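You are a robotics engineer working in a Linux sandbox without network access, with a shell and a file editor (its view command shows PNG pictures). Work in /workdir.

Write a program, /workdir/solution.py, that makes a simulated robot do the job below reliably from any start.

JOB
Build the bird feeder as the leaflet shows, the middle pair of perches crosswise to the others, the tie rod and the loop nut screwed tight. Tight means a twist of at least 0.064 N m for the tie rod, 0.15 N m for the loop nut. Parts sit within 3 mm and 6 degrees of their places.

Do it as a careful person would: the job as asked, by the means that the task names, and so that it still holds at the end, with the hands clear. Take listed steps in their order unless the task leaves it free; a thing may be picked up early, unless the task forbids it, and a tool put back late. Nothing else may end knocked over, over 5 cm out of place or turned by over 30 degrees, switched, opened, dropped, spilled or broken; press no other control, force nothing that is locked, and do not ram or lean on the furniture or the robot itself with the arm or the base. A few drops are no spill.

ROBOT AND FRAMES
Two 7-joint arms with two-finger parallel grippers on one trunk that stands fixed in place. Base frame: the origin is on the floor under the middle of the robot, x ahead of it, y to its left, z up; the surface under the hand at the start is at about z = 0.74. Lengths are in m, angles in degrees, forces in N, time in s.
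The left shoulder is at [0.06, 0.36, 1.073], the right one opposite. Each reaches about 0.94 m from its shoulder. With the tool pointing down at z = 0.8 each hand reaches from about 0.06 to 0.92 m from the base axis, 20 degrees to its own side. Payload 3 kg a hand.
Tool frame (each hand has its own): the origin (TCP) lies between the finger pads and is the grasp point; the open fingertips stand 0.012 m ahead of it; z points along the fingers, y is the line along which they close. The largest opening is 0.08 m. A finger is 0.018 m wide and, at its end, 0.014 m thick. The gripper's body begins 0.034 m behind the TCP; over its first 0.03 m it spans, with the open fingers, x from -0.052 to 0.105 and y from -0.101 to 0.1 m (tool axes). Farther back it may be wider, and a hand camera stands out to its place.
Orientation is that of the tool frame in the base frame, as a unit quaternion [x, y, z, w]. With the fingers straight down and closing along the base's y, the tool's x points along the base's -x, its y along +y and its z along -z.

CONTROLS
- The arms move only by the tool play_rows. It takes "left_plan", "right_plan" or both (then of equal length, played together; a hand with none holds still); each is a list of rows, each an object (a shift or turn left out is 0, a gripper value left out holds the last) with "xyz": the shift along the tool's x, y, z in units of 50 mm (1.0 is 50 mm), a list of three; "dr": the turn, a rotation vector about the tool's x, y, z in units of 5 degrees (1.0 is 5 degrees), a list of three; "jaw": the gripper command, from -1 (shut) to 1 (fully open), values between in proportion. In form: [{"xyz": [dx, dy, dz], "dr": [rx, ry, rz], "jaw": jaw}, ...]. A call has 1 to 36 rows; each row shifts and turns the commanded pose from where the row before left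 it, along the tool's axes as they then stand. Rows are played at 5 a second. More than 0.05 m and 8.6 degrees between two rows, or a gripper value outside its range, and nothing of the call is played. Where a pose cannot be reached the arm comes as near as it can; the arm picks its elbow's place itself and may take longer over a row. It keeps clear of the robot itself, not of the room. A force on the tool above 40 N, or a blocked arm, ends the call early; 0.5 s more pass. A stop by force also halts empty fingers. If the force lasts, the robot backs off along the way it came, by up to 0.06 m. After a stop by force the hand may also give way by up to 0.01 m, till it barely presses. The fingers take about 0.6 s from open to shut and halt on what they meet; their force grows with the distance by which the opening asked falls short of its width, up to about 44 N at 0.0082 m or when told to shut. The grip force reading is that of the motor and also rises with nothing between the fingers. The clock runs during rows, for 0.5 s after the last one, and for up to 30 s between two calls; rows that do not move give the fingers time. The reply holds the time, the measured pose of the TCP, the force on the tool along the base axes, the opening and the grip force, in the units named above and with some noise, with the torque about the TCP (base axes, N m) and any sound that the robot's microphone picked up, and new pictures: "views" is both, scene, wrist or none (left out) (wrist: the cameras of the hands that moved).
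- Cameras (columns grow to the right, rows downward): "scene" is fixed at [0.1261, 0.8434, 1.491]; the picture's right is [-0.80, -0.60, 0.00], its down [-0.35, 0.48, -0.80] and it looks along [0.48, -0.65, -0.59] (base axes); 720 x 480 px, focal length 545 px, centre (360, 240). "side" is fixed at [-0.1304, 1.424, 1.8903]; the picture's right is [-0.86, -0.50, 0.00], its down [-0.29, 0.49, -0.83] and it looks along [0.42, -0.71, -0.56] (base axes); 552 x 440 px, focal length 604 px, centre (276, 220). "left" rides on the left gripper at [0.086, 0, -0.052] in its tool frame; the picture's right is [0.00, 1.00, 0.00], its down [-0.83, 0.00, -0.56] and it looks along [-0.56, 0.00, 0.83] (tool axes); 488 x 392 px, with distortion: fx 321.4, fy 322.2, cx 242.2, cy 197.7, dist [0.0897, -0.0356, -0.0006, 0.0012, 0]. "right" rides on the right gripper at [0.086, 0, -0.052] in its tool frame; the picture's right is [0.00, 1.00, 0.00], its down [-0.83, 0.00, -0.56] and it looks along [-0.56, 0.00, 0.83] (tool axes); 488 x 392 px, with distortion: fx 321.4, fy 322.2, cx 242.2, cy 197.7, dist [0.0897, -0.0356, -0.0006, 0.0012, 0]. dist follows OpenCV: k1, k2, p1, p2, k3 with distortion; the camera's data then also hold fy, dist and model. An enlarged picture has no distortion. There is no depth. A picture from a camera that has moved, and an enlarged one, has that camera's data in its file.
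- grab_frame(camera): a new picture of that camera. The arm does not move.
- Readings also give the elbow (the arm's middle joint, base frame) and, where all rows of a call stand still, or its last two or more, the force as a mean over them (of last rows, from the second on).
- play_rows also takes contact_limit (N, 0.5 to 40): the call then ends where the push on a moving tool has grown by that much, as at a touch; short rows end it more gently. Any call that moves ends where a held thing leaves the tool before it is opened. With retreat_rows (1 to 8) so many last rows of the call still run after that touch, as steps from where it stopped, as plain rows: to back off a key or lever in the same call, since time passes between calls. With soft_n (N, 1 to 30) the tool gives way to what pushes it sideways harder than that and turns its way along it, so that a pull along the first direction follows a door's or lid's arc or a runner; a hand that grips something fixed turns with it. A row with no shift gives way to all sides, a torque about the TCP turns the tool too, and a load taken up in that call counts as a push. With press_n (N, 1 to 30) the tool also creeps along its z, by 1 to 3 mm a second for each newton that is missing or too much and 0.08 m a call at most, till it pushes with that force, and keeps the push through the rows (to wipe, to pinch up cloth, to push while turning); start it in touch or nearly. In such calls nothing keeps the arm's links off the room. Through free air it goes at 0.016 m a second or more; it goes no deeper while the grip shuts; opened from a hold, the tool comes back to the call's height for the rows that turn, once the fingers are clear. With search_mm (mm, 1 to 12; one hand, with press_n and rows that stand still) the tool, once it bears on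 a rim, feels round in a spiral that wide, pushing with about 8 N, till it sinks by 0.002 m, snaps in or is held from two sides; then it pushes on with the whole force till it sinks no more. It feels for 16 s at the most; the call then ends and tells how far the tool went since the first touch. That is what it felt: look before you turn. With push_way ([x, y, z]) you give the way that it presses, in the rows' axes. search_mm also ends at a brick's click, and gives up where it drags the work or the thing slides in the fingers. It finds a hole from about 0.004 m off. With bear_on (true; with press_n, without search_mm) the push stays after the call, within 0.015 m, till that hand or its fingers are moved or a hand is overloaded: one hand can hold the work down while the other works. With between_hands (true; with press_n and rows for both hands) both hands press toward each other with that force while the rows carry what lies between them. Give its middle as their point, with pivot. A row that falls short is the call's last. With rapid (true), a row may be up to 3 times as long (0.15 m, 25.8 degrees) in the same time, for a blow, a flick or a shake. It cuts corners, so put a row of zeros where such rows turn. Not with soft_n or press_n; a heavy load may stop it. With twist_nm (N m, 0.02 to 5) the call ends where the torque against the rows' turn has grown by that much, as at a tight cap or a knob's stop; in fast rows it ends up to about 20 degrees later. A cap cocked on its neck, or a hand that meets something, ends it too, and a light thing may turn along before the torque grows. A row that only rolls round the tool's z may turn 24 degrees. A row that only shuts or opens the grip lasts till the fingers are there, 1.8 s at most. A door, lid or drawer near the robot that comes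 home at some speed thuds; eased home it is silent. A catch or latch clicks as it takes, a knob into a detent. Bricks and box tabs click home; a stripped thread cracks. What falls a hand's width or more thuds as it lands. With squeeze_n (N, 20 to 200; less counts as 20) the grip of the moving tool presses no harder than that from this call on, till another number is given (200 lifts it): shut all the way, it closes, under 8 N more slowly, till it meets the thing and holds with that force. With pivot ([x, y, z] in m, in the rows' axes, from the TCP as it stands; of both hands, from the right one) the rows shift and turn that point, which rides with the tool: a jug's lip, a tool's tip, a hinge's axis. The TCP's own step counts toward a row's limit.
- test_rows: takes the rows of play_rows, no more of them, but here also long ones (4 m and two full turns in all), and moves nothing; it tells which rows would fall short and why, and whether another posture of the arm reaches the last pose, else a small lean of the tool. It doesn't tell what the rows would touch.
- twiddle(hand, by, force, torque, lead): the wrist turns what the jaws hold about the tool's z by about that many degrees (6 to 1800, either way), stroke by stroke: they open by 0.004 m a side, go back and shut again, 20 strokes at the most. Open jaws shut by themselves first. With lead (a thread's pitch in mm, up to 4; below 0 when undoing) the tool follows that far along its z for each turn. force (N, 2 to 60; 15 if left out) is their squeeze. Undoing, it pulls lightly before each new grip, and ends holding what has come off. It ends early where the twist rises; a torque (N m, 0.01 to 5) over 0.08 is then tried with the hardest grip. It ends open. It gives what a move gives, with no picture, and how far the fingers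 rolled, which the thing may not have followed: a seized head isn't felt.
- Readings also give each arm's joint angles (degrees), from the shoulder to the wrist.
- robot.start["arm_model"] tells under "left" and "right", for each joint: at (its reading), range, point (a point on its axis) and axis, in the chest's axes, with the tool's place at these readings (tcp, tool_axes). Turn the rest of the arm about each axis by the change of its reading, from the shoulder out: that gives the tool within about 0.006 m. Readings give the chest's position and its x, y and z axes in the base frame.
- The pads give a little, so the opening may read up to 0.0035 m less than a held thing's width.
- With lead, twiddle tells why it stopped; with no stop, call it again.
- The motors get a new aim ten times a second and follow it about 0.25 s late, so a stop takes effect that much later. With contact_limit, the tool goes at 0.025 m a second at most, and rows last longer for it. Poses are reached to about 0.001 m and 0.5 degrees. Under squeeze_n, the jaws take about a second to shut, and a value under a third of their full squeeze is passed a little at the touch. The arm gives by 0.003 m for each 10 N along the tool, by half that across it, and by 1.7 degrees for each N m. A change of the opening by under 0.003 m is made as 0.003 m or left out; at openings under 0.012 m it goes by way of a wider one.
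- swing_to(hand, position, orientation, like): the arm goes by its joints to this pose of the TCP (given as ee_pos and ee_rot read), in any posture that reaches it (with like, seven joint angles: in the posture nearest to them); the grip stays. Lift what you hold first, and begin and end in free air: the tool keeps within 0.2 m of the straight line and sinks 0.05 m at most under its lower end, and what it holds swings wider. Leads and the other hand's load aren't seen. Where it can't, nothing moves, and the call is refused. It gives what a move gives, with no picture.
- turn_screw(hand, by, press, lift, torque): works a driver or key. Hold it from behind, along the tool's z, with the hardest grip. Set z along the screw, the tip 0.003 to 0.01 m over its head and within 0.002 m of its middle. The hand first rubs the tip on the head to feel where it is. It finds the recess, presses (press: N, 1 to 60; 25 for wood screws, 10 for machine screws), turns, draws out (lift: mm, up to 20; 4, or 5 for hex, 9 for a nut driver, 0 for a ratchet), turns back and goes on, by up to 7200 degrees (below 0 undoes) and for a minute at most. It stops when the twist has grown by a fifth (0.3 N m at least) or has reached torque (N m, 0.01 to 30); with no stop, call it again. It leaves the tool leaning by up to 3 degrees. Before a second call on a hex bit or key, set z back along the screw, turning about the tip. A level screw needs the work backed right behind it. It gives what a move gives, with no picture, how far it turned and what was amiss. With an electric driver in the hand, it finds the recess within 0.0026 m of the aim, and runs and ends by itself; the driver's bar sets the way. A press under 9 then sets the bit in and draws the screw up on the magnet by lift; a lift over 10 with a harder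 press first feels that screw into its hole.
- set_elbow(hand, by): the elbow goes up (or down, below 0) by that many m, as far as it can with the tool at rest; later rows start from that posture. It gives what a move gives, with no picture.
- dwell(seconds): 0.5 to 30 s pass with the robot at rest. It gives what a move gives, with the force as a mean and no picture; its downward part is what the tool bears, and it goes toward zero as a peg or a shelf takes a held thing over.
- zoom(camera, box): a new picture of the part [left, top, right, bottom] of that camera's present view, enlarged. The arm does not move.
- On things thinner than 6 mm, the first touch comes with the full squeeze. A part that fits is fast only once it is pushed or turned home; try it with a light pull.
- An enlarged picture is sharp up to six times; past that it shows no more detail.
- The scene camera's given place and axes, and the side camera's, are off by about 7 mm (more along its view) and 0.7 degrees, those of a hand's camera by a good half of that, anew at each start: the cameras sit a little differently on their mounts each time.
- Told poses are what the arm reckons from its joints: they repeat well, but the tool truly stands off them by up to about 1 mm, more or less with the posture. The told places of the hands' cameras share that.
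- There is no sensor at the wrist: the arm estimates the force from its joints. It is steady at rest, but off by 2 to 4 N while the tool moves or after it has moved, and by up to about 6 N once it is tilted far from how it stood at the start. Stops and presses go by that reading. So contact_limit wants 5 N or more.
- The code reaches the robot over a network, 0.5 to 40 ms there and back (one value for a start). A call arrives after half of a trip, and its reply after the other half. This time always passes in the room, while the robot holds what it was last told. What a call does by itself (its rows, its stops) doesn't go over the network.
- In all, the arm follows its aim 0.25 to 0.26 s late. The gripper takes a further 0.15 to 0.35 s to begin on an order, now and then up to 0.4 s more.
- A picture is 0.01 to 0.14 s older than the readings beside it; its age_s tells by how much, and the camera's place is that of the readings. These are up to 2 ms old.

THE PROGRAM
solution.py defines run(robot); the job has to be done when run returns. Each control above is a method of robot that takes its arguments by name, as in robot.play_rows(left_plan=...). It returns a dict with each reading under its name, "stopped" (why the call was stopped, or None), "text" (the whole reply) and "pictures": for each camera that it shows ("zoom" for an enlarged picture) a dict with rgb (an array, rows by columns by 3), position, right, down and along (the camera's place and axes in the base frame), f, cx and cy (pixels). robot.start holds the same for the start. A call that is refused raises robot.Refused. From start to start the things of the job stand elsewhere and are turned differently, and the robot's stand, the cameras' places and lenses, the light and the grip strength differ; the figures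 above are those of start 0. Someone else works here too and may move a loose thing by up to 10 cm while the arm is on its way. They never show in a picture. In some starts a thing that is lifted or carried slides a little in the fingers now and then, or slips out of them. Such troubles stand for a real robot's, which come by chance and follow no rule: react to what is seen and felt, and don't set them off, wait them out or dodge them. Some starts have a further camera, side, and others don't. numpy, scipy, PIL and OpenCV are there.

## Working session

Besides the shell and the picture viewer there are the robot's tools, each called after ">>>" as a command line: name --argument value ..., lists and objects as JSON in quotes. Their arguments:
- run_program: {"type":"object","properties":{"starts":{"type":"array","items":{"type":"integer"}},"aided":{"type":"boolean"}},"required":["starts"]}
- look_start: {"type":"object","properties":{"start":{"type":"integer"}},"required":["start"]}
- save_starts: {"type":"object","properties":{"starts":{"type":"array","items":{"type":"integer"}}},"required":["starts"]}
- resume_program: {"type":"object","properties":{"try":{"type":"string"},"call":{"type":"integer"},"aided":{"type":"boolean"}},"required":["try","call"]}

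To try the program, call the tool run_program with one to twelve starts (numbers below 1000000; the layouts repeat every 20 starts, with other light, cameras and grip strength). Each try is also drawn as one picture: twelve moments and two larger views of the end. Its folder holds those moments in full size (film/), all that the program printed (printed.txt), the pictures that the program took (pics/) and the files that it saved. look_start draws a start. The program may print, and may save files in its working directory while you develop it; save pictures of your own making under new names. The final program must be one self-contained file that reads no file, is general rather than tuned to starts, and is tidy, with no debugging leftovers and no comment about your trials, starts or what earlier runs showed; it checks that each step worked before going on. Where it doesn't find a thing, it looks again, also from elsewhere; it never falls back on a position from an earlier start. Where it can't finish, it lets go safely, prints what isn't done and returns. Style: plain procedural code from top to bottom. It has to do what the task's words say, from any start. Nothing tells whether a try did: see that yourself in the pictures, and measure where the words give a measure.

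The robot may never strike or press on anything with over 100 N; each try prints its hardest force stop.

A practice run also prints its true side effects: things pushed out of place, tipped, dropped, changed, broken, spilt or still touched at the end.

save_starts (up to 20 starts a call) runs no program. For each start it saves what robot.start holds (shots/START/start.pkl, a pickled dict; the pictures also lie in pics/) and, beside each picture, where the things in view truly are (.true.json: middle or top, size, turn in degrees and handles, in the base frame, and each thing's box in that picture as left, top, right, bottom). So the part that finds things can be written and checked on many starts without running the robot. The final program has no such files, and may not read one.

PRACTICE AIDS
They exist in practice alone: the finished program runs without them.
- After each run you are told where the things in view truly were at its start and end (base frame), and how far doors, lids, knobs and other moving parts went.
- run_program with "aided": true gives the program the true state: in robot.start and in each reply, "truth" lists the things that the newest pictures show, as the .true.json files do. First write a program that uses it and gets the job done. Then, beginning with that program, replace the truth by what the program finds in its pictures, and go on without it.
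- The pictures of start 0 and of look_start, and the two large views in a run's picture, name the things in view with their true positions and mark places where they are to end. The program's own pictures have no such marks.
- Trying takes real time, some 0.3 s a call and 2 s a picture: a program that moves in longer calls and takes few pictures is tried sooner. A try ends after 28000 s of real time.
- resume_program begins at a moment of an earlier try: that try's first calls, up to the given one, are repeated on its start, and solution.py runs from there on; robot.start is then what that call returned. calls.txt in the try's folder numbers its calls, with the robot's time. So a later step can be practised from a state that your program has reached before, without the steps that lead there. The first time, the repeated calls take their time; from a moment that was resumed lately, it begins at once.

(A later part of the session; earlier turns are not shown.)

```bash
cd /workdir && ls && wc -l src/*.py
```

```text
__pycache__
build.sh
bundle.py
dev.py
dims.py
e1.py
e2.py
ed.py
kin0.py
lib0.py
meas.py
mk.py
mont.py
ov.py
pics
runs
shots
solution.py
src
start0
t1.py
t10.py
t11.py
t12.py
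t13.py
t2.py
t3.py
t4.py
t5.py
t6.py
t7.py
t8.py
t9.py
tail.py
v
   76 src/10_geometry.py
   42 src/20_shapes.py
  106 src/30_parts.py
   45 src/40_hand.py
  220 src/42_arms.py
  129 src/45_moves.py
  159 src/50_edges.py
  256 src/55_find.py
  224 src/60_look.py
  253 src/70_handle.py
  374 src/80_build.py
 1884 total
```

```bash
cd /workdir && for s in 1 2 8 9; do echo "=== $s"; cut -c1-200 runs/018_start$s/log.txt | tail -60; done
```

```text
=== 1
[67s c39 v18] checkpoint s0 cpu 31 real 100
[67s c39 v18] STEP 0 rod
[85s c44 v19]     fit rod [19] 0.72 [-0.1  0.5  0.1] [-0.  -0.3 -0. ]
[85s c44 v19]     fit rod [19] 0.71 [-0. -0. -0.] [ 0. -0.  0.]
[85s c44 v19]   sharpen right rod err [-1.4 -1.2  0.1] lean 0.3/0 yaw 24.2/-66.0
[90s c47 v19]   grasp right rod 0.0119
[93s c49 v20]     fit rod [20] 0.68 [-0.4 -0.2 -0. ] [-0.3 -0.2 -0. ]
[93s c49 v20]   hold err [-1.4 -1.  -0.6] lean 0.3/0 yaw 24.6/-66.0
[100s c54 v22]     fit rod [21, 22] 0.87 [-0.2 -0.  -0.5] [-0.2  0.   0. ]
[100s c54 v22]   hold err [-0.4  1.4  0.6] lean 0.2/0 yaw -103.1/166.0
[100s c54 v22]     fit dish [21] 0.84 [0.5 1.7 0.1] [0.1 0.  0.2]
[100s c54 v22]   support err [0.4 1.9 0.1] lean 0.0/0 yaw 17.0/107.0
[104s c60 v22]   ! play_rows stopped in row 2 (right hand): the force on the tool changed by as much as was asked; the  
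[105s c60 v22]   descend False [-0.2 -0.8  8.1] [-0.3, 2.1, 0.5]
[127s c67 v24]     fit rod [23, 24] 0.81 [-0.1 -0.1 -0.5] [0.  0.2 0. ]
[127s c67 v24]   hold err [0.3 1.7 0.5] lean 0.6/1 yaw -102.8/167.0
[127s c67 v24]     fit dish [23] 0.29 [-1.1 -1.3  1.1] [-0.2  0.1  0.9]
[127s c67 v24] PRINT Traceback (most recent call last):
  File "solution.py", line 1948, in steps
    fit(robot, LEAFLET[n]); checkpoint(f"s{n + 1}")
    ~~~^^^^^^^^^^^^^^^^^^^
  File "solution.py", line 1874, in fit
    screw_home(robot, thing, *start_thread(robot, thing, step, way))
                              ~~~~~~~~~~~~^^^^^^^^^^^^^^^^^^^^^^^^^
  File "solution.py", line 1808, in start_thread
    place = sight_seat(robot, thing, step, way["seat"])
  File "solution.py", line 1931, in g
    r = f(*a, **k); after(r, *a); return r
  File "solution.py", line 1743, in sight_seat
    raise Hitch(f"the {support['kind']} isn't where it was seen")
<run_path>.Hitch: the dish isn't where it was seen

[127s c67 v24] checkpoint fail cpu 32 real 153
=== 2
[231s c93 v22]   grasp right rod 0.012
[237s c95 v22] stroke 2471 [0.6644 0.0464 1.0116] -0.01 -0.04
[246s c97 v22]   grasp right rod 0.012
[252s c99 v22] stroke 2781 [0.6639 0.0458 1.0103] -0.16 -0.15
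[261s c101 v22]   grasp right rod 0.0118
[267s c103 v22] stroke 3093 [0.6652 0.0461 1.0108] -0.18 -0.19
[270s c105 v23]     fit dish [23] 0.67 [ 1.3 -1.6 -0.3] [ 0.1  0.6 -0.1]
[270s c105 v23]     fit rod [23] 0.83 [ 0.5 -1.7 -0.3] [-0.   0.1 -0. ]
[270s c105 v23]   seated True [0.0018 0.1519] err [ 0.   0.  -0.2] lean 0.2/0 yaw 79.9/-129.0
[270s c105 v23] checkpoint s1 cpu 40 real 276
[270s c105 v23] STEP 1 cone
[278s c109 v24]   looked cone [('cone', 0.74, 'err [1.4 0.3 0.1] lean 0.3/0 yaw 0.4/-168.0')]
[282s c112 v25]     fit cone [24, 25] 0.76 [-1.   0.9 -0.2] [-0.6  0.1  0.8]
[282s c112 v25]     fit cone [24, 25] 0.76 [-1.   0.9 -0.2] [-0.6  0.1  0.6]
[282s c112 v25]     fit cone [25] 0.90 [-0.  0. -0.] [0. 0. 0.]
[282s c112 v25]   sharpen left cone err [ 0.4  1.2 -0.1] lean 0.4/0 yaw 76.2/-168.0
[290s c118 v25]   grasp left cone 0.0179
[293s c120 v26]     fit cone [26] 0.63 [ 0.8 -0.3  0.5] [-0.1 -0.3 -0.1]
[293s c120 v26]   hold err [0.1 1.7 0.8] lean 0.2/0 yaw 75.9/-177.0
[300s c124 v27]     fit cone [27] 0.90 [ 0.7 -0.2  1.1] [-0.  -0.2 -0.1]
[300s c124 v27]   hold err [-0.4 -0.9 -0.3] lean 0.3/1 yaw -145.2/-37.0
[300s c125 v28]     fit rod [28] 0.60 [-1.2 -0.  -0. ] [-0.  -0.3 -0. ]
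[300s c125 v28]   rod top [0.6649 0.0456 1.0398] axis [0.6643 0.0455]
[312s c136 v28]   descend True [  0.1  -0.2 -22.1] [-0.6, -2.2, 4.2]
[327s c143 v28]   descend True [0.3 0.  1.7] [-0.4, -1.1, 2.5]
[331s c147 v29]     fit dish [29] 0.20 [ 1.6  3.  -0.3] [-2.  -0.5 -1.1]
[331s c147 v29]     fit cone [29] 0.64 [-0.3 -0.5 -0.1] [-0.2 -0.1 -0. ]
[331s c147 v29]   seated True [0.0006 0.2547] err [-0.3 -0.9  0. ] lean 0.3/0 yaw 79.9/-37.0
[331s c147 v29] checkpoint s2 cpu 44 real 333
[331s c147 v29] STEP 2 block
[335s c150 v30]   looked block [('block', 0.55, 'err [ 1.  -1.1 -0.3] lean 0.4/0 yaw 66.5/66.0')]
[343s c153 v31]     fit block [30, 31] 0.68 [0.6 2.1 0.1] [0.3 0.2 0.1]
[343s c153 v31]     fit block [30, 31] 0.68 [ 0.6  2.  -0. ] [0.3 0.2 0.1]
[343s c153 v31]     fit block [31] 0.91 [-0.  0.  0.] [0. 0. 0.]
[343s c153 v31]   sharpen left block err [ 1.6  1.  -0.3] lean 0.4/0 yaw -113.4/66.0
[350s c156 v31]   grasp left block 0.0579
[352s c158 v32]     fit block [32] 0.95 [-0.8 -0.1  0.8] [ 0.2  0.  -0.2]
[352s c158 v32]   hold err [ 1.   0.1 -0.4] lean 0.6/0 yaw -113.6/66.0
[362s c162 v33]     fit block [33] 0.86 [-0.7  0.2  0.4] [ 0.3 -0.2 -0.1]
[362s c162 v33]   hold err [0.1 0.3 0.8] lean 0.2/0 yaw -10.1/170.0
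[362s c163 v34]     fit rod [34] 0.50 [ 0.8 -0.2  0.7] [0.1 0.2 0. ]
[362s c163 v34]   rod top [0.6668 0.0454 1.0405] axis [0.6643 0.0455]
[375s c166 v35]     fit block [35] 0.91 [-1.  -0.1  0.2] [ 0.2 -0.3 -0.1]
[375s c166 v35]   hold err [-0.4 -0.  -0.2] lean 0.3/0 yaw -10.0/170.0
[375s c166 v35]     fit dish [35] 0.67 [ 0.   0.  -0.8] [ 0.3  0.2 -1.7]
[375s c166 v35]   support err [-0.7 -0.5 -0.7] lean 0.0/0 yaw 78.2/-26.0
[379s c172 v35]   ! play_rows stopped in row 2 (left hand): the force on the tool changed by as much as was asked; the c 
[380s c172 v35]   descend False [-0.   0.1  5.6] [-0.5, -0.2, 3.4]
[380s c172 v35] PRINT Traceback (most recent call last):
  File "solution.py", line 1948, in steps
    fit(robot, LEAFLET[n]); checkpoint(f"s{n + 1}")
    ~~~^^^^^^^^^^^^^^^^^^^
  File "solution.py", line 1879, in fit
    set_down(robot, thing, step, way)
    ~~~~~~~~^^^^^^^^^^^^^^^^^^^^^^^^^
  File "solution.py", line 1779, in set_down
    raise Hitch(f"the {kind} doesn't go into its seat")
<run_path>.Hitch: the block doesn't go into its seat

[380s c172 v35] checkpoint fail cpu 50 real 393
=== 8
[68s c39 v18] checkpoint s0 cpu 37 real 107
[68s c39 v18] STEP 0 rod
[87s c43 v19]     fit rod [19] 0.84 [ 0.2  0.1 -0. ] [-0.  -0.2  0. ]
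[87s c43 v19]     fit rod [19] 0.84 [ 0.  0. -0.] [ 0. -0.  0.]
[87s c43 v19]   sharpen right rod err [ 0.3  0.  -0. ] lean 0.2/0 yaw 29.9/-90.0
[93s c46 v19]   grasp right rod 0.012
[95s c48 v20]     fit rod [20] 0.77 [0.1 0.2 0.3] [-0.1 -0.   0. ]
[95s c48 v20]   hold err [-0.6 -0.2 -0.6] lean 0.3/0 yaw 30.1/-90.0
[102s c53 v22]     fit rod [21, 22] 0.92 [ 0.2  0.1 -0.9] [-0.   0.2 -0. ]
[102s c53 v22]   hold err [0.7 0.5 0.4] lean 0.2/0 yaw -123.5/117.0
[102s c53 v22]     fit dish [21] 0.87 [ 0.3  0.1 -0. ] [ 0.1  0.1 -0.2]
[102s c53 v22]   support err [ 0.7  0.8 -0. ] lean 0.0/0 yaw -4.1/-94.0
[107s c60 v22]   ! play_rows stopped in row 2 (right hand): the force on the tool changed by as much as was asked; the  
[109s c60 v22]   descend False [ 0.8 -0.4  8.4] [-0.4, -1.7, 0.1]
[127s c65 v22]   grasp right rod 0.012
[133s c67 v22] stroke 594 [0.5384 0.0079 1.0172] 0.17 0.15
[143s c69 v22]   grasp right rod 0.012
[149s c71 v22] stroke 909 [0.5382 0.0067 1.0169] -0.08 -0.07
[159s c73 v22]   grasp right rod 0.012
[165s c75 v22] stroke 1224 [0.5395 0.0062 1.0155] -0.01 0.0
[174s c77 v22]   grasp right rod 0.012
[181s c79 v22] stroke 1540 [0.5389 0.0062 1.0146] 0.12 0.16
[190s c81 v22]   grasp right rod 0.012
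[196s c83 v22] stroke 1856 [0.5384 0.0062 1.0135] -0.01 0.03
[206s c85 v22]   grasp right rod 0.012
[212s c87 v22] stroke 2171 [0.5381 0.0067 1.0121] 0.0 0.02
[222s c89 v22]   grasp right rod 0.012
[228s c91 v22] stroke 2487 [0.5384 0.0067 1.0111] 0.06 0.01
[237s c93 v22]   grasp right rod 0.012
[243s c95 v22] stroke 2802 [0.5373 0.0087 1.0098] 0.2 0.08
[254s c97 v22]   grasp right rod 0.012
[254s c98 v22]   ! play_rows stopped in row 14 (right hand): the held thing left the tool; the commanded pose is now th 
[258s c98 v22] PRINT Traceback (most recent call last):
  File "solution.py", line 1948, in steps
    fit(robot, LEAFLET[n]); checkpoint(f"s{n + 1}")
    ~~~^^^^^^^^^^^^^^^^^^^
  File "solution.py", line 1874, in fit
    screw_home(robot, thing, *start_thread(robot, thing, step, way))
    ~~~~~~~~~~^^^^^^^^^^^^^^^^^^^^^^^^^^^^^^^^^^^^^^^^^^^^^^^^^^^^^^
  File "solution.py", line 1852, in screw_home
    turned += stroke(robot, thing, 192 if kind == "nut" else 330, 20)
              ~~~~~~^^^^^^^^^^^^^^^^^^^^^^^^^^^^^^^^^^^^^^^^^^^^^^^^^
  File "solution.py", line 1829, in stroke
    check_grip(hand)
    ~~~~~~~~~~^^^^^^
  File "solution.py", line 537, in check_grip
    raise Hitch(f"the {thing['kind']} has slipped out of the fingers")
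<run_path>.Hitch: the rod has slipped out of the fingers

[258s c98 v22] checkpoint fail cpu 38 real 266
=== 9
[79s c40 v18] checkpoint s0 cpu 44 real 121
[79s c40 v18] STEP 0 rod
[100s c44 v19]     fit rod [19] 0.79 [ 0.9  1.1 -0. ] [0.1 0.1 0. ]
[100s c44 v19]     fit rod [19] 0.79 [-0.  0. -0.] [-0. -0.  0.]
[100s c44 v19]   sharpen right rod err [-0.9 -0.1 -0. ] lean 0.1/0 yaw 59.9/-90.0
[105s c47 v19]   grasp right rod 0.012
[108s c49 v20]     fit rod [20] 0.79 [-0.1 -0.5 -0.1] [-0.1 -0.1 -0. ]
[108s c49 v20]   hold err [-0.7  0.4  0.5] lean 0.2/0 yaw 59.9/-90.0
[113s c53 v22]     fit rod [21, 22] 0.92 [-0.1 -0.4 -0. ] [-0.2 -0.2 -0. ]
[113s c53 v22]   hold err [-0.5  0.9 -0.2] lean 0.3/0 yaw -114.9/95.0
[113s c53 v22]     fit dish [21] 0.87 [-0.5  0.1  0.2] [-0.   0.  -0.2]
[113s c53 v22]   support err [ 0.1 -0.5  0.2] lean 0.0/0 yaw 5.0/95.0
[119s c60 v22]   ! play_rows stopped in row 2 (right hand): the force on the tool changed by as much as was asked; the  
[120s c60 v22]   descend False [-1.   0.5  7.5] [0.3, 0.7, 2.6]
[129s c64 v22]   ! swing_to stopped (right hand): the force on the tool passed its limit at 54 N (the readings are fro stops so far: 1, the hardest at 54 N
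[131s c64 v22] PRINT Traceback (most recent call last):
  File "solution.py", line 1948, in steps
    fit(robot, LEAFLET[n]); checkpoint(f"s{n + 1}")
    ~~~^^^^^^^^^^^^^^^^^^^
  File "solution.py", line 1874, in fit
    screw_home(robot, thing, *start_thread(robot, thing, step, way))
    ~~~~~~~~~~^^^^^^^^^^^^^^^^^^^^^^^^^^^^^^^^^^^^^^^^^^^^^^^^^^^^^^
  File "solution.py", line 1850, in screw_home
    wind_back(robot, hand, shift(z=max(whole - turned, 0) / 360 * PITCH) @ place @ grip["pose"], back)
    ~~~~~~~~~^^^^^^^^^^^^^^^^^^^^^^^^^^^^^^^^^^^^^^^^^^^^^^^^^^^^^^^^^^^^^^^^^^^^^^^^^^^^^^^^^^^^^^^^^
  File "solution.py", line 1839, in wind_back
    swing(robot, hand, solve(hand, target[None], [seed])[0][0], target)
    ~~~~~^^^^^^^^^^^^^^^^^^^^^^^^^^^^^^^^^^^^^^^^^^^^^^^^^^^^^^^^^^^^^^
  File "solution.py", line 589, in swing
    raise Hitch(f"a swing fell short: {reply['stopped']}")
<run_path>.Hitch: a swing fell short: stopped (right hand): the force on the tool passed its limit at 54 N (the readings are from after the stop); the commanded pose is now the measured one

[131s c64 v22] checkpoint fail cpu 45 real 166
```

```bash
cd /workdir && cat src/10_geometry.py src/20_shapes.py src/30_parts.py src/40_hand.py
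```

```text
"""Builds the bird feeder: finds the parts with the hand cameras, plans each grasp, fits and checks each part."""
import cv2
import numpy as np
from scipy.sparse.csgraph import dijkstra
from scipy.spatial import Delaunay, cKDTree
from scipy.spatial.transform import Rotation

MM = 0.001
UP = np.array([0.0, 0.0, 1.0])
HANDS = ("left", "right")
STATE = {}


# ---------------------------------------------------------------- poses (4 x 4 matrices)

def pose(position=(0, 0, 0), rotation=None):
    matrix = np.eye(4)
    matrix[:3, 3] = position
    if rotation is not None:
        matrix[:3, :3] = rotation
    return matrix


def turn(axis, degrees):
    return pose(rotation=Rotation.from_euler(axis, degrees, degrees=True).as_matrix())


def shift(x=0.0, y=0.0, z=0.0):
    return pose((x, y, z))


def inverse(matrix):
    return pose(-matrix[:3, :3].T @ matrix[:3, 3], matrix[:3, :3].T)


def apply(matrix, points):
    return np.asarray(points) @ matrix[:3, :3].T + matrix[:3, 3]


def twist(vector):
    """The pose given by a shift and a rotation vector."""
    return pose(vector[:3], Rotation.from_rotvec(vector[3:]).as_matrix())


def rotation_vector(rotation):
    return Rotation.from_matrix(rotation).as_rotvec()


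def difference(a, b):
    """Distance and angle (degrees) between two poses."""
    return (np.linalg.norm(a[:3, 3] - b[:3, 3]),
            np.degrees(np.linalg.norm(rotation_vector(a[:3, :3].T @ b[:3, :3]))))


def between(a, b, share):
    rotation = a[:3, :3] @ Rotation.from_rotvec(share * rotation_vector(a[:3, :3].T @ b[:3, :3])).as_matrix()
    return pose(a[:3, 3] + share * (b[:3, 3] - a[:3, 3]), rotation)


def heading(matrix):
    return np.degrees(np.arctan2(matrix[1, 0], matrix[0, 0]))


def lean_of(matrix):
    return np.degrees(np.arccos(np.clip(matrix[2, 2], -1, 1)))


def unit(vectors):
    return vectors / np.maximum(np.linalg.norm(vectors, axis=-1, keepdims=True), 1e-12)


def tool(yaw, tilt=0.0):
    """A tool that points down, leaning back by tilt from the way yaw, with its camera on the low side."""
    return turn("z", yaw) @ turn("y", 180 - tilt)


# ---------------------------------------------------------------- shapes (sizes in mm)

def loft(sides, profile, place=None, stretch=1.0):
    """A grid of corners: the profile (half width, height) swept round z, square for 4 sides."""
    angles = (np.arange(sides + 1) + 0.5) * 2 * np.pi / sides
    scale = np.sqrt(2) if sides == 4 else 1.0
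    grid = np.array([[(r * scale * np.cos(a) * stretch, r * scale * np.sin(a), z) for a in angles]
                     for r, z in profile]) * MM
    return grid if place is None else apply(place, grid)


def box(x, y, z):
    half = (y[1] - y[0]) / 2
    return loft(4, [(0, z[0]), (half, z[0]), (half, z[1]), (0, z[1])],
                shift(np.mean(x) * MM, np.mean(y) * MM), (x[1] - x[0]) / 2 / half)


def make_shape(grids):
    """Triangles, edges (with the normals of their two faces) and surface points of some lofts."""
    triangles, ends, normals, cloud = [], [], [], []
    for grid in grids:
        a, b, c, d = grid[:-1, :-1], grid[:-1, 1:], grid[1:, 1:], grid[1:, :-1]
        face = unit(np.cross(c - a, d - b))
        triangles += [np.stack(corners, -2).reshape(-1, 3, 3) for corners in ((a, b, c), (a, c, d))]
        rings = slice(None) if np.allclose(grid[0], grid[-1]) else slice(1, None)
        ends += [np.stack([a, d], -2).reshape(-1, 2, 3), np.stack([a, b], -2)[rings].reshape(-1, 2, 3)]
        normals += [np.stack([face, np.roll(face, 1, 1)], -2).reshape(-1, 2, 3),
                    np.stack([face, np.roll(face, 1, 0)], -2)[rings].reshape(-1, 2, 3)]
        for p, q, r, s in zip(*(corner.reshape(-1, 3) for corner in (a, b, c, d))):
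            u = np.linspace(0, 1, 2 + int(max(np.linalg.norm(q - p), np.linalg.norm(r - s)) / 0.004))[:, None, None]
            v = np.linspace(0, 1, 2 + int(np.linalg.norm(s - p) / 0.004))[None, :, None]
            cloud.append(((p + u * (q - p)) * (1 - v) + (s + u * (r - s)) * v).reshape(-1, 3))
    triangles, ends, normals, cloud = map(np.concatenate, (triangles, ends, normals, cloud))
    area = np.linalg.norm(np.cross(triangles[:, 1] - triangles[:, 0], triangles[:, 2] - triangles[:, 0]), axis=1)
    corners = np.concatenate([grid.reshape(-1, 3) for grid in grids])
    middle = (corners.min(0) + corners.max(0)) / 2
    cloud = cloud[np.unique(np.round(cloud / 0.004), axis=0, return_index=True)[1]]
    return {"triangles": triangles[area > 1e-10], "ends": ends, "normals": normals, "corners": corners,
            "crease": np.sum(normals[:, 0] * normals[:, 1], 1) < 0.85, "cloud": cloud, "middle": middle,
            "radius": np.linalg.norm(corners - middle, axis=1).max()}


# ---------------------------------------------------------------- the parts (sizes in mm, z up as they are built in)

TABLE = 0.74
ROD_TOP = 0.300     # heights over the table in the finished feeder
ROD_FOOT = 0.012


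def socket(outer, inner, bottom, top, chamfer):
    return [(inner, bottom), (outer, bottom), (outer, top), (inner + chamfer, top), (inner, top - chamfer),
            (inner, bottom)]


LEANING = turn("y", 28)
WIRE = [(12.5 + 2.8 * np.cos(a), 2.8 * np.sin(a)) for a in np.linspace(0, 2 * np.pi, 13)]
SHAPES = {kind: make_shape(lofts) for kind, lofts in {
    "dish": [loft(48, [(0, 0), (71, 0), (80.1, 16.3), (77, 16.3), (68, 5.2), (30, 5.2)]),
             loft(4, [(29, 5.2), (29, 15), (25.2, 15), (25.2, 19.3), (24.5, 20), (5, 20), (4, 19), (4, 10), (0, 10)])],
    "rod": [loft(16, [(0, 0), (4, 0), (4, 8), (6, 8), (6, 272), (4, 272), (4, 288), (0, 288)])],
    "cone": [loft(32, [(6.5, 0), (20, 0), (20, 3), (10, 17), (10, 28), (6.5, 28), (6.5, 0)])],
    "block": [loft(4, [(26.4, 0), (29, 0), (29, 38), (26.4, 38), (25.6, 37.2), (25.6, 33), (22, 33), (22, 5),
                       (25.6, 5), (25.6, 0.8), (26.4, 0)])]
             + [loft(4, socket(9, 4.4, 0, 12, 1), shift(side * 38 * MM)) for side in (1, -1)],
    "perch": [loft(4, [(0, -11), (4, -11), (4, 0), (6.5, 0), (6.5, 10), (0, 10)]),
              loft(16, [(3.8, 6.5), (3.8, 46.2), (4.7, 47), (4.7, 51), (3.5, 52.3), (0, 52.3)],
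                   shift(z=5 * MM) @ turn("y", 90))],
    "tube": [loft(4, [(22, 0), (24.2, 0), (25, 0.8), (25, 49.2), (24.2, 50), (22, 50), (22, 0)])],
    "roof": [loft(4, [(0, 5), (55, 5), (55, 7), (11, 26), (0, 26)]), loft(4, socket(29, 25.6, 0, 5, 0.01)),
             loft(24, [(10.5, 26), (10.5, 40), (6.3, 40), (6.3, 26)])],
    "nut": [loft(24, [(0, 12), (4, 12), (4, 0.8), (4.8, 0), (11, 0), (11, 16), (8, 18.5), (0, 18.5)]),
            loft(24, WIRE, shift(z=30.5 * MM) @ turn("x", 90))],
    "rack": [box((-22, 248), (-20, 40), (0, 22)), loft(4, [(15, 22), (15, 60), (7, 60), (7, 30)])]
            + [loft(4, [(6, 22.1), (5, 22.1), (5, 12)], shift((48 + 36 * k) * MM)) for k in range(6)],
    "leaflet": [apply(LEANING, box((0, 2), (-210, 210), (5, 302)))],
}.items()}
NUMBERS = {"dish": 1, "rod": 1, "cone": 1, "block": 3, "perch": 6, "tube": 3, "roof": 1, "nut": 1}
COLOURS = {"dish": "green", "block": "green", "cone": "gold", "perch": "gold", "nut": "gold", "roof": "orange",
           "tube": "pale", "rod": "pale"}


THREADS = {"rod": 8 * MM, "nut": 11 * MM}     # how far each is screwed
PITCH = 1.25 * MM


def quarters(count):
    return [turn("z", 360 * k / count) for k in range(count)]


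# The turns that leave a part as it was.
SYMMETRIES = {"dish": quarters(4), "rod": quarters(12), "cone": quarters(24), "block": quarters(2),
              "perch": quarters(1), "roof": quarters(4), "nut": quarters(2),
              "tube": quarters(4) + [shift(z=0.05) @ turn("x", 180) @ q for q in quarters(4)]}


def rests(kind, *turns):
    return [shift(z=TABLE - apply(way, SHAPES[kind]["corners"])[:, 2].min()) @ way for way in turns]


# The ways in which a part can lie on the table; the first is the right way up.
RESTS = {"dish": rests("dish", np.eye(4)),
         "rod": rests("rod", turn("y", 90)),
         "cone": rests("cone", np.eye(4), turn("y", 180), turn("y", 112)),
         "block": rests("block", np.eye(4), turn("x", 180), turn("x", 90)),
         "perch": rests("perch", turn("y", 13), turn("x", 180), turn("y", 2) @ turn("x", 90),
                        turn("y", 2) @ turn("x", -90)),
         "tube": rests("tube", np.eye(4), turn("x", 90)),
         "roof": rests("roof", np.eye(4), turn("x", 143)),
         "nut": rests("nut", np.eye(4), turn("x", 105))}


def grip(place, width, spare=14):
    """The tool's pose in a part's frame, the part's width between the pads, and the opening that clears it."""
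    return {"pose": place, "width": width * MM, "opening": min(width + spare, 79) * MM}


def pinch(point, frame, width, backs, tilts=range(-180, 180, 15)):
    """Grips from all round one line of closing (the frame's y), with the pads drawn back from it by backs."""
    return [grip(shift(*np.multiply(point, MM)) @ frame @ tool(yaw, tilt) @ shift(z=-back * MM), width)
            for yaw in (0, 180) for tilt in tilts for back in backs]


# Grips with which a part can be built in: the tie rod then passes beside the hand.
FITTING = {
    "rod": [grip(shift(z=260 * MM) @ tool(0), 12, 24)],
    "cone": [grip(shift(7 * MM, 0, 33.5 * MM) @ tool(0, -65), 20, 16)],
    "block": [grip(turn("z", yaw) @ shift(-26 * MM, 0, 28 * MM) @ tool(0, 37), 58) for yaw in (0, 90)],
    "perch": [grip(shift(6.5 * MM, 0, 15 * MM) @ tool(180, 21), 13, 9),
              grip(shift(9 * MM, 0, 15.5 * MM) @ tool(0, -58), 13, 7)],
    "tube": [grip(shift(-22 * MM, 0, 37 * MM) @ tool(0, 40), 50)],
    "roof": [grip(shift(z=39.5 * MM) @ tool(yaw), 21, 16) for yaw in (0, 45)],
    "nut": [grip(shift(z=32 * MM) @ tool(0), 5.6, 34)],
}
# Grips that only serve to move a part or to hand it over.
CARRYING = {
    "dish": [grip(shift(z=18 * MM) @ tool(0), 50, 24)],
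    "rod": [g for z in (144, 110) for g in pinch((0, 0, z), np.eye(4), 12, (4, 8), (-90, -60, 60, 90))],
    "cone": pinch((0, 0, 23), np.eye(4), 20, (3, 8)) + pinch((0, 0, 2), np.eye(4), 40, (2, 7)),
    "block": [g for x in (-15, 0, 15) for g in pinch((x, 0, 19), np.eye(4), 58, (10,), range(0, 360, 30))]
             + pinch((0, 0, 25), turn("z", 90), 58, (4,), range(-60, 61, 30)),
    "perch": pinch((0, 0, 5), np.eye(4), 13, (8,)) + pinch((34, 0, 5), np.eye(4), 7.6, (8.5,))
             + pinch((34, 0, 5), turn("x", 90), 7.6, (8.5,)),
    "tube": [g for x in (0, 14) for g in pinch((x, 0, 25), np.eye(4), 50, (20,), range(-90, 91, 15))],
    "roof": pinch((0, 0, 33), np.eye(4), 21, (2, 7)) + pinch((0, 0, 2.5), np.eye(4), 58, (10,)),
    "nut": [g for yaw in (0, 90) for g in pinch((0, 0, 8), turn("z", yaw), 22, (3, 6))],
}


# ---------------------------------------------------------------- the hand's own shape (tool frame)

CAMERA = shift(0.086, 0, -0.052) @ turn("y", -34) @ turn("z", 90)


def block_of(x, y, z, frame=np.eye(4)):
    """A box as the pose of its middle and its half sizes."""
    limits = np.array([x, y, z]) * MM
    return frame @ shift(*limits.mean(1)), np.ptp(limits, axis=1) / 2


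def hand_boxes(opening):
    """The boxes that hold the hand; the first six are the fingers."""
    half = opening / 2 / MM
    fingers = [block_of((-width, width), (side * half, side * (half + thickness)), z) for side in (1, -1)
               for width, thickness, z in ((7.5, 14, (-8, 9.5)), (8, 20, (-17, -8)), (10, 26, (-34, -17)))]
    return fingers + [block_of((-21, 21), (-101, 101), (-100, -34)),
                      block_of((-52, -20), (-20, 20), (-80, -45)),
                      block_of((20, 80), (-8, 8), (-100, -62)),
                      block_of((-44, 44), (-44, 44), (-150, -100)),
                      block_of((0, 85), (-85, 85), (-152, -112)),
                      block_of((-13, 13), (-12.5, 12.5), (-27, -4), CAMERA)]


def box_triangles(boxes):
    return np.concatenate([apply(place, UNIT_BOX * half) for place, half in boxes])


def box_points(boxes):
    """Points on the faces of some boxes."""
    points = []
    for place, half in boxes:
        grid = np.stack(np.meshgrid(*(np.linspace(-1, 1, 2 + int(size / 0.004)) for size in half)), -1).reshape(-1, 3)
        points.append(apply(place, grid[np.abs(grid).max(1) == 1] * half))
    return np.concatenate(points)


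def part_box(kind, place):
    corners = SHAPES[kind]["corners"]
    return place @ shift(*SHAPES[kind]["middle"]), np.ptp(corners, axis=0) / 2


UNIT_BOX = make_shape([box((-1, 1), (-1, 1), (-1, 1))])["triangles"] / MM
```

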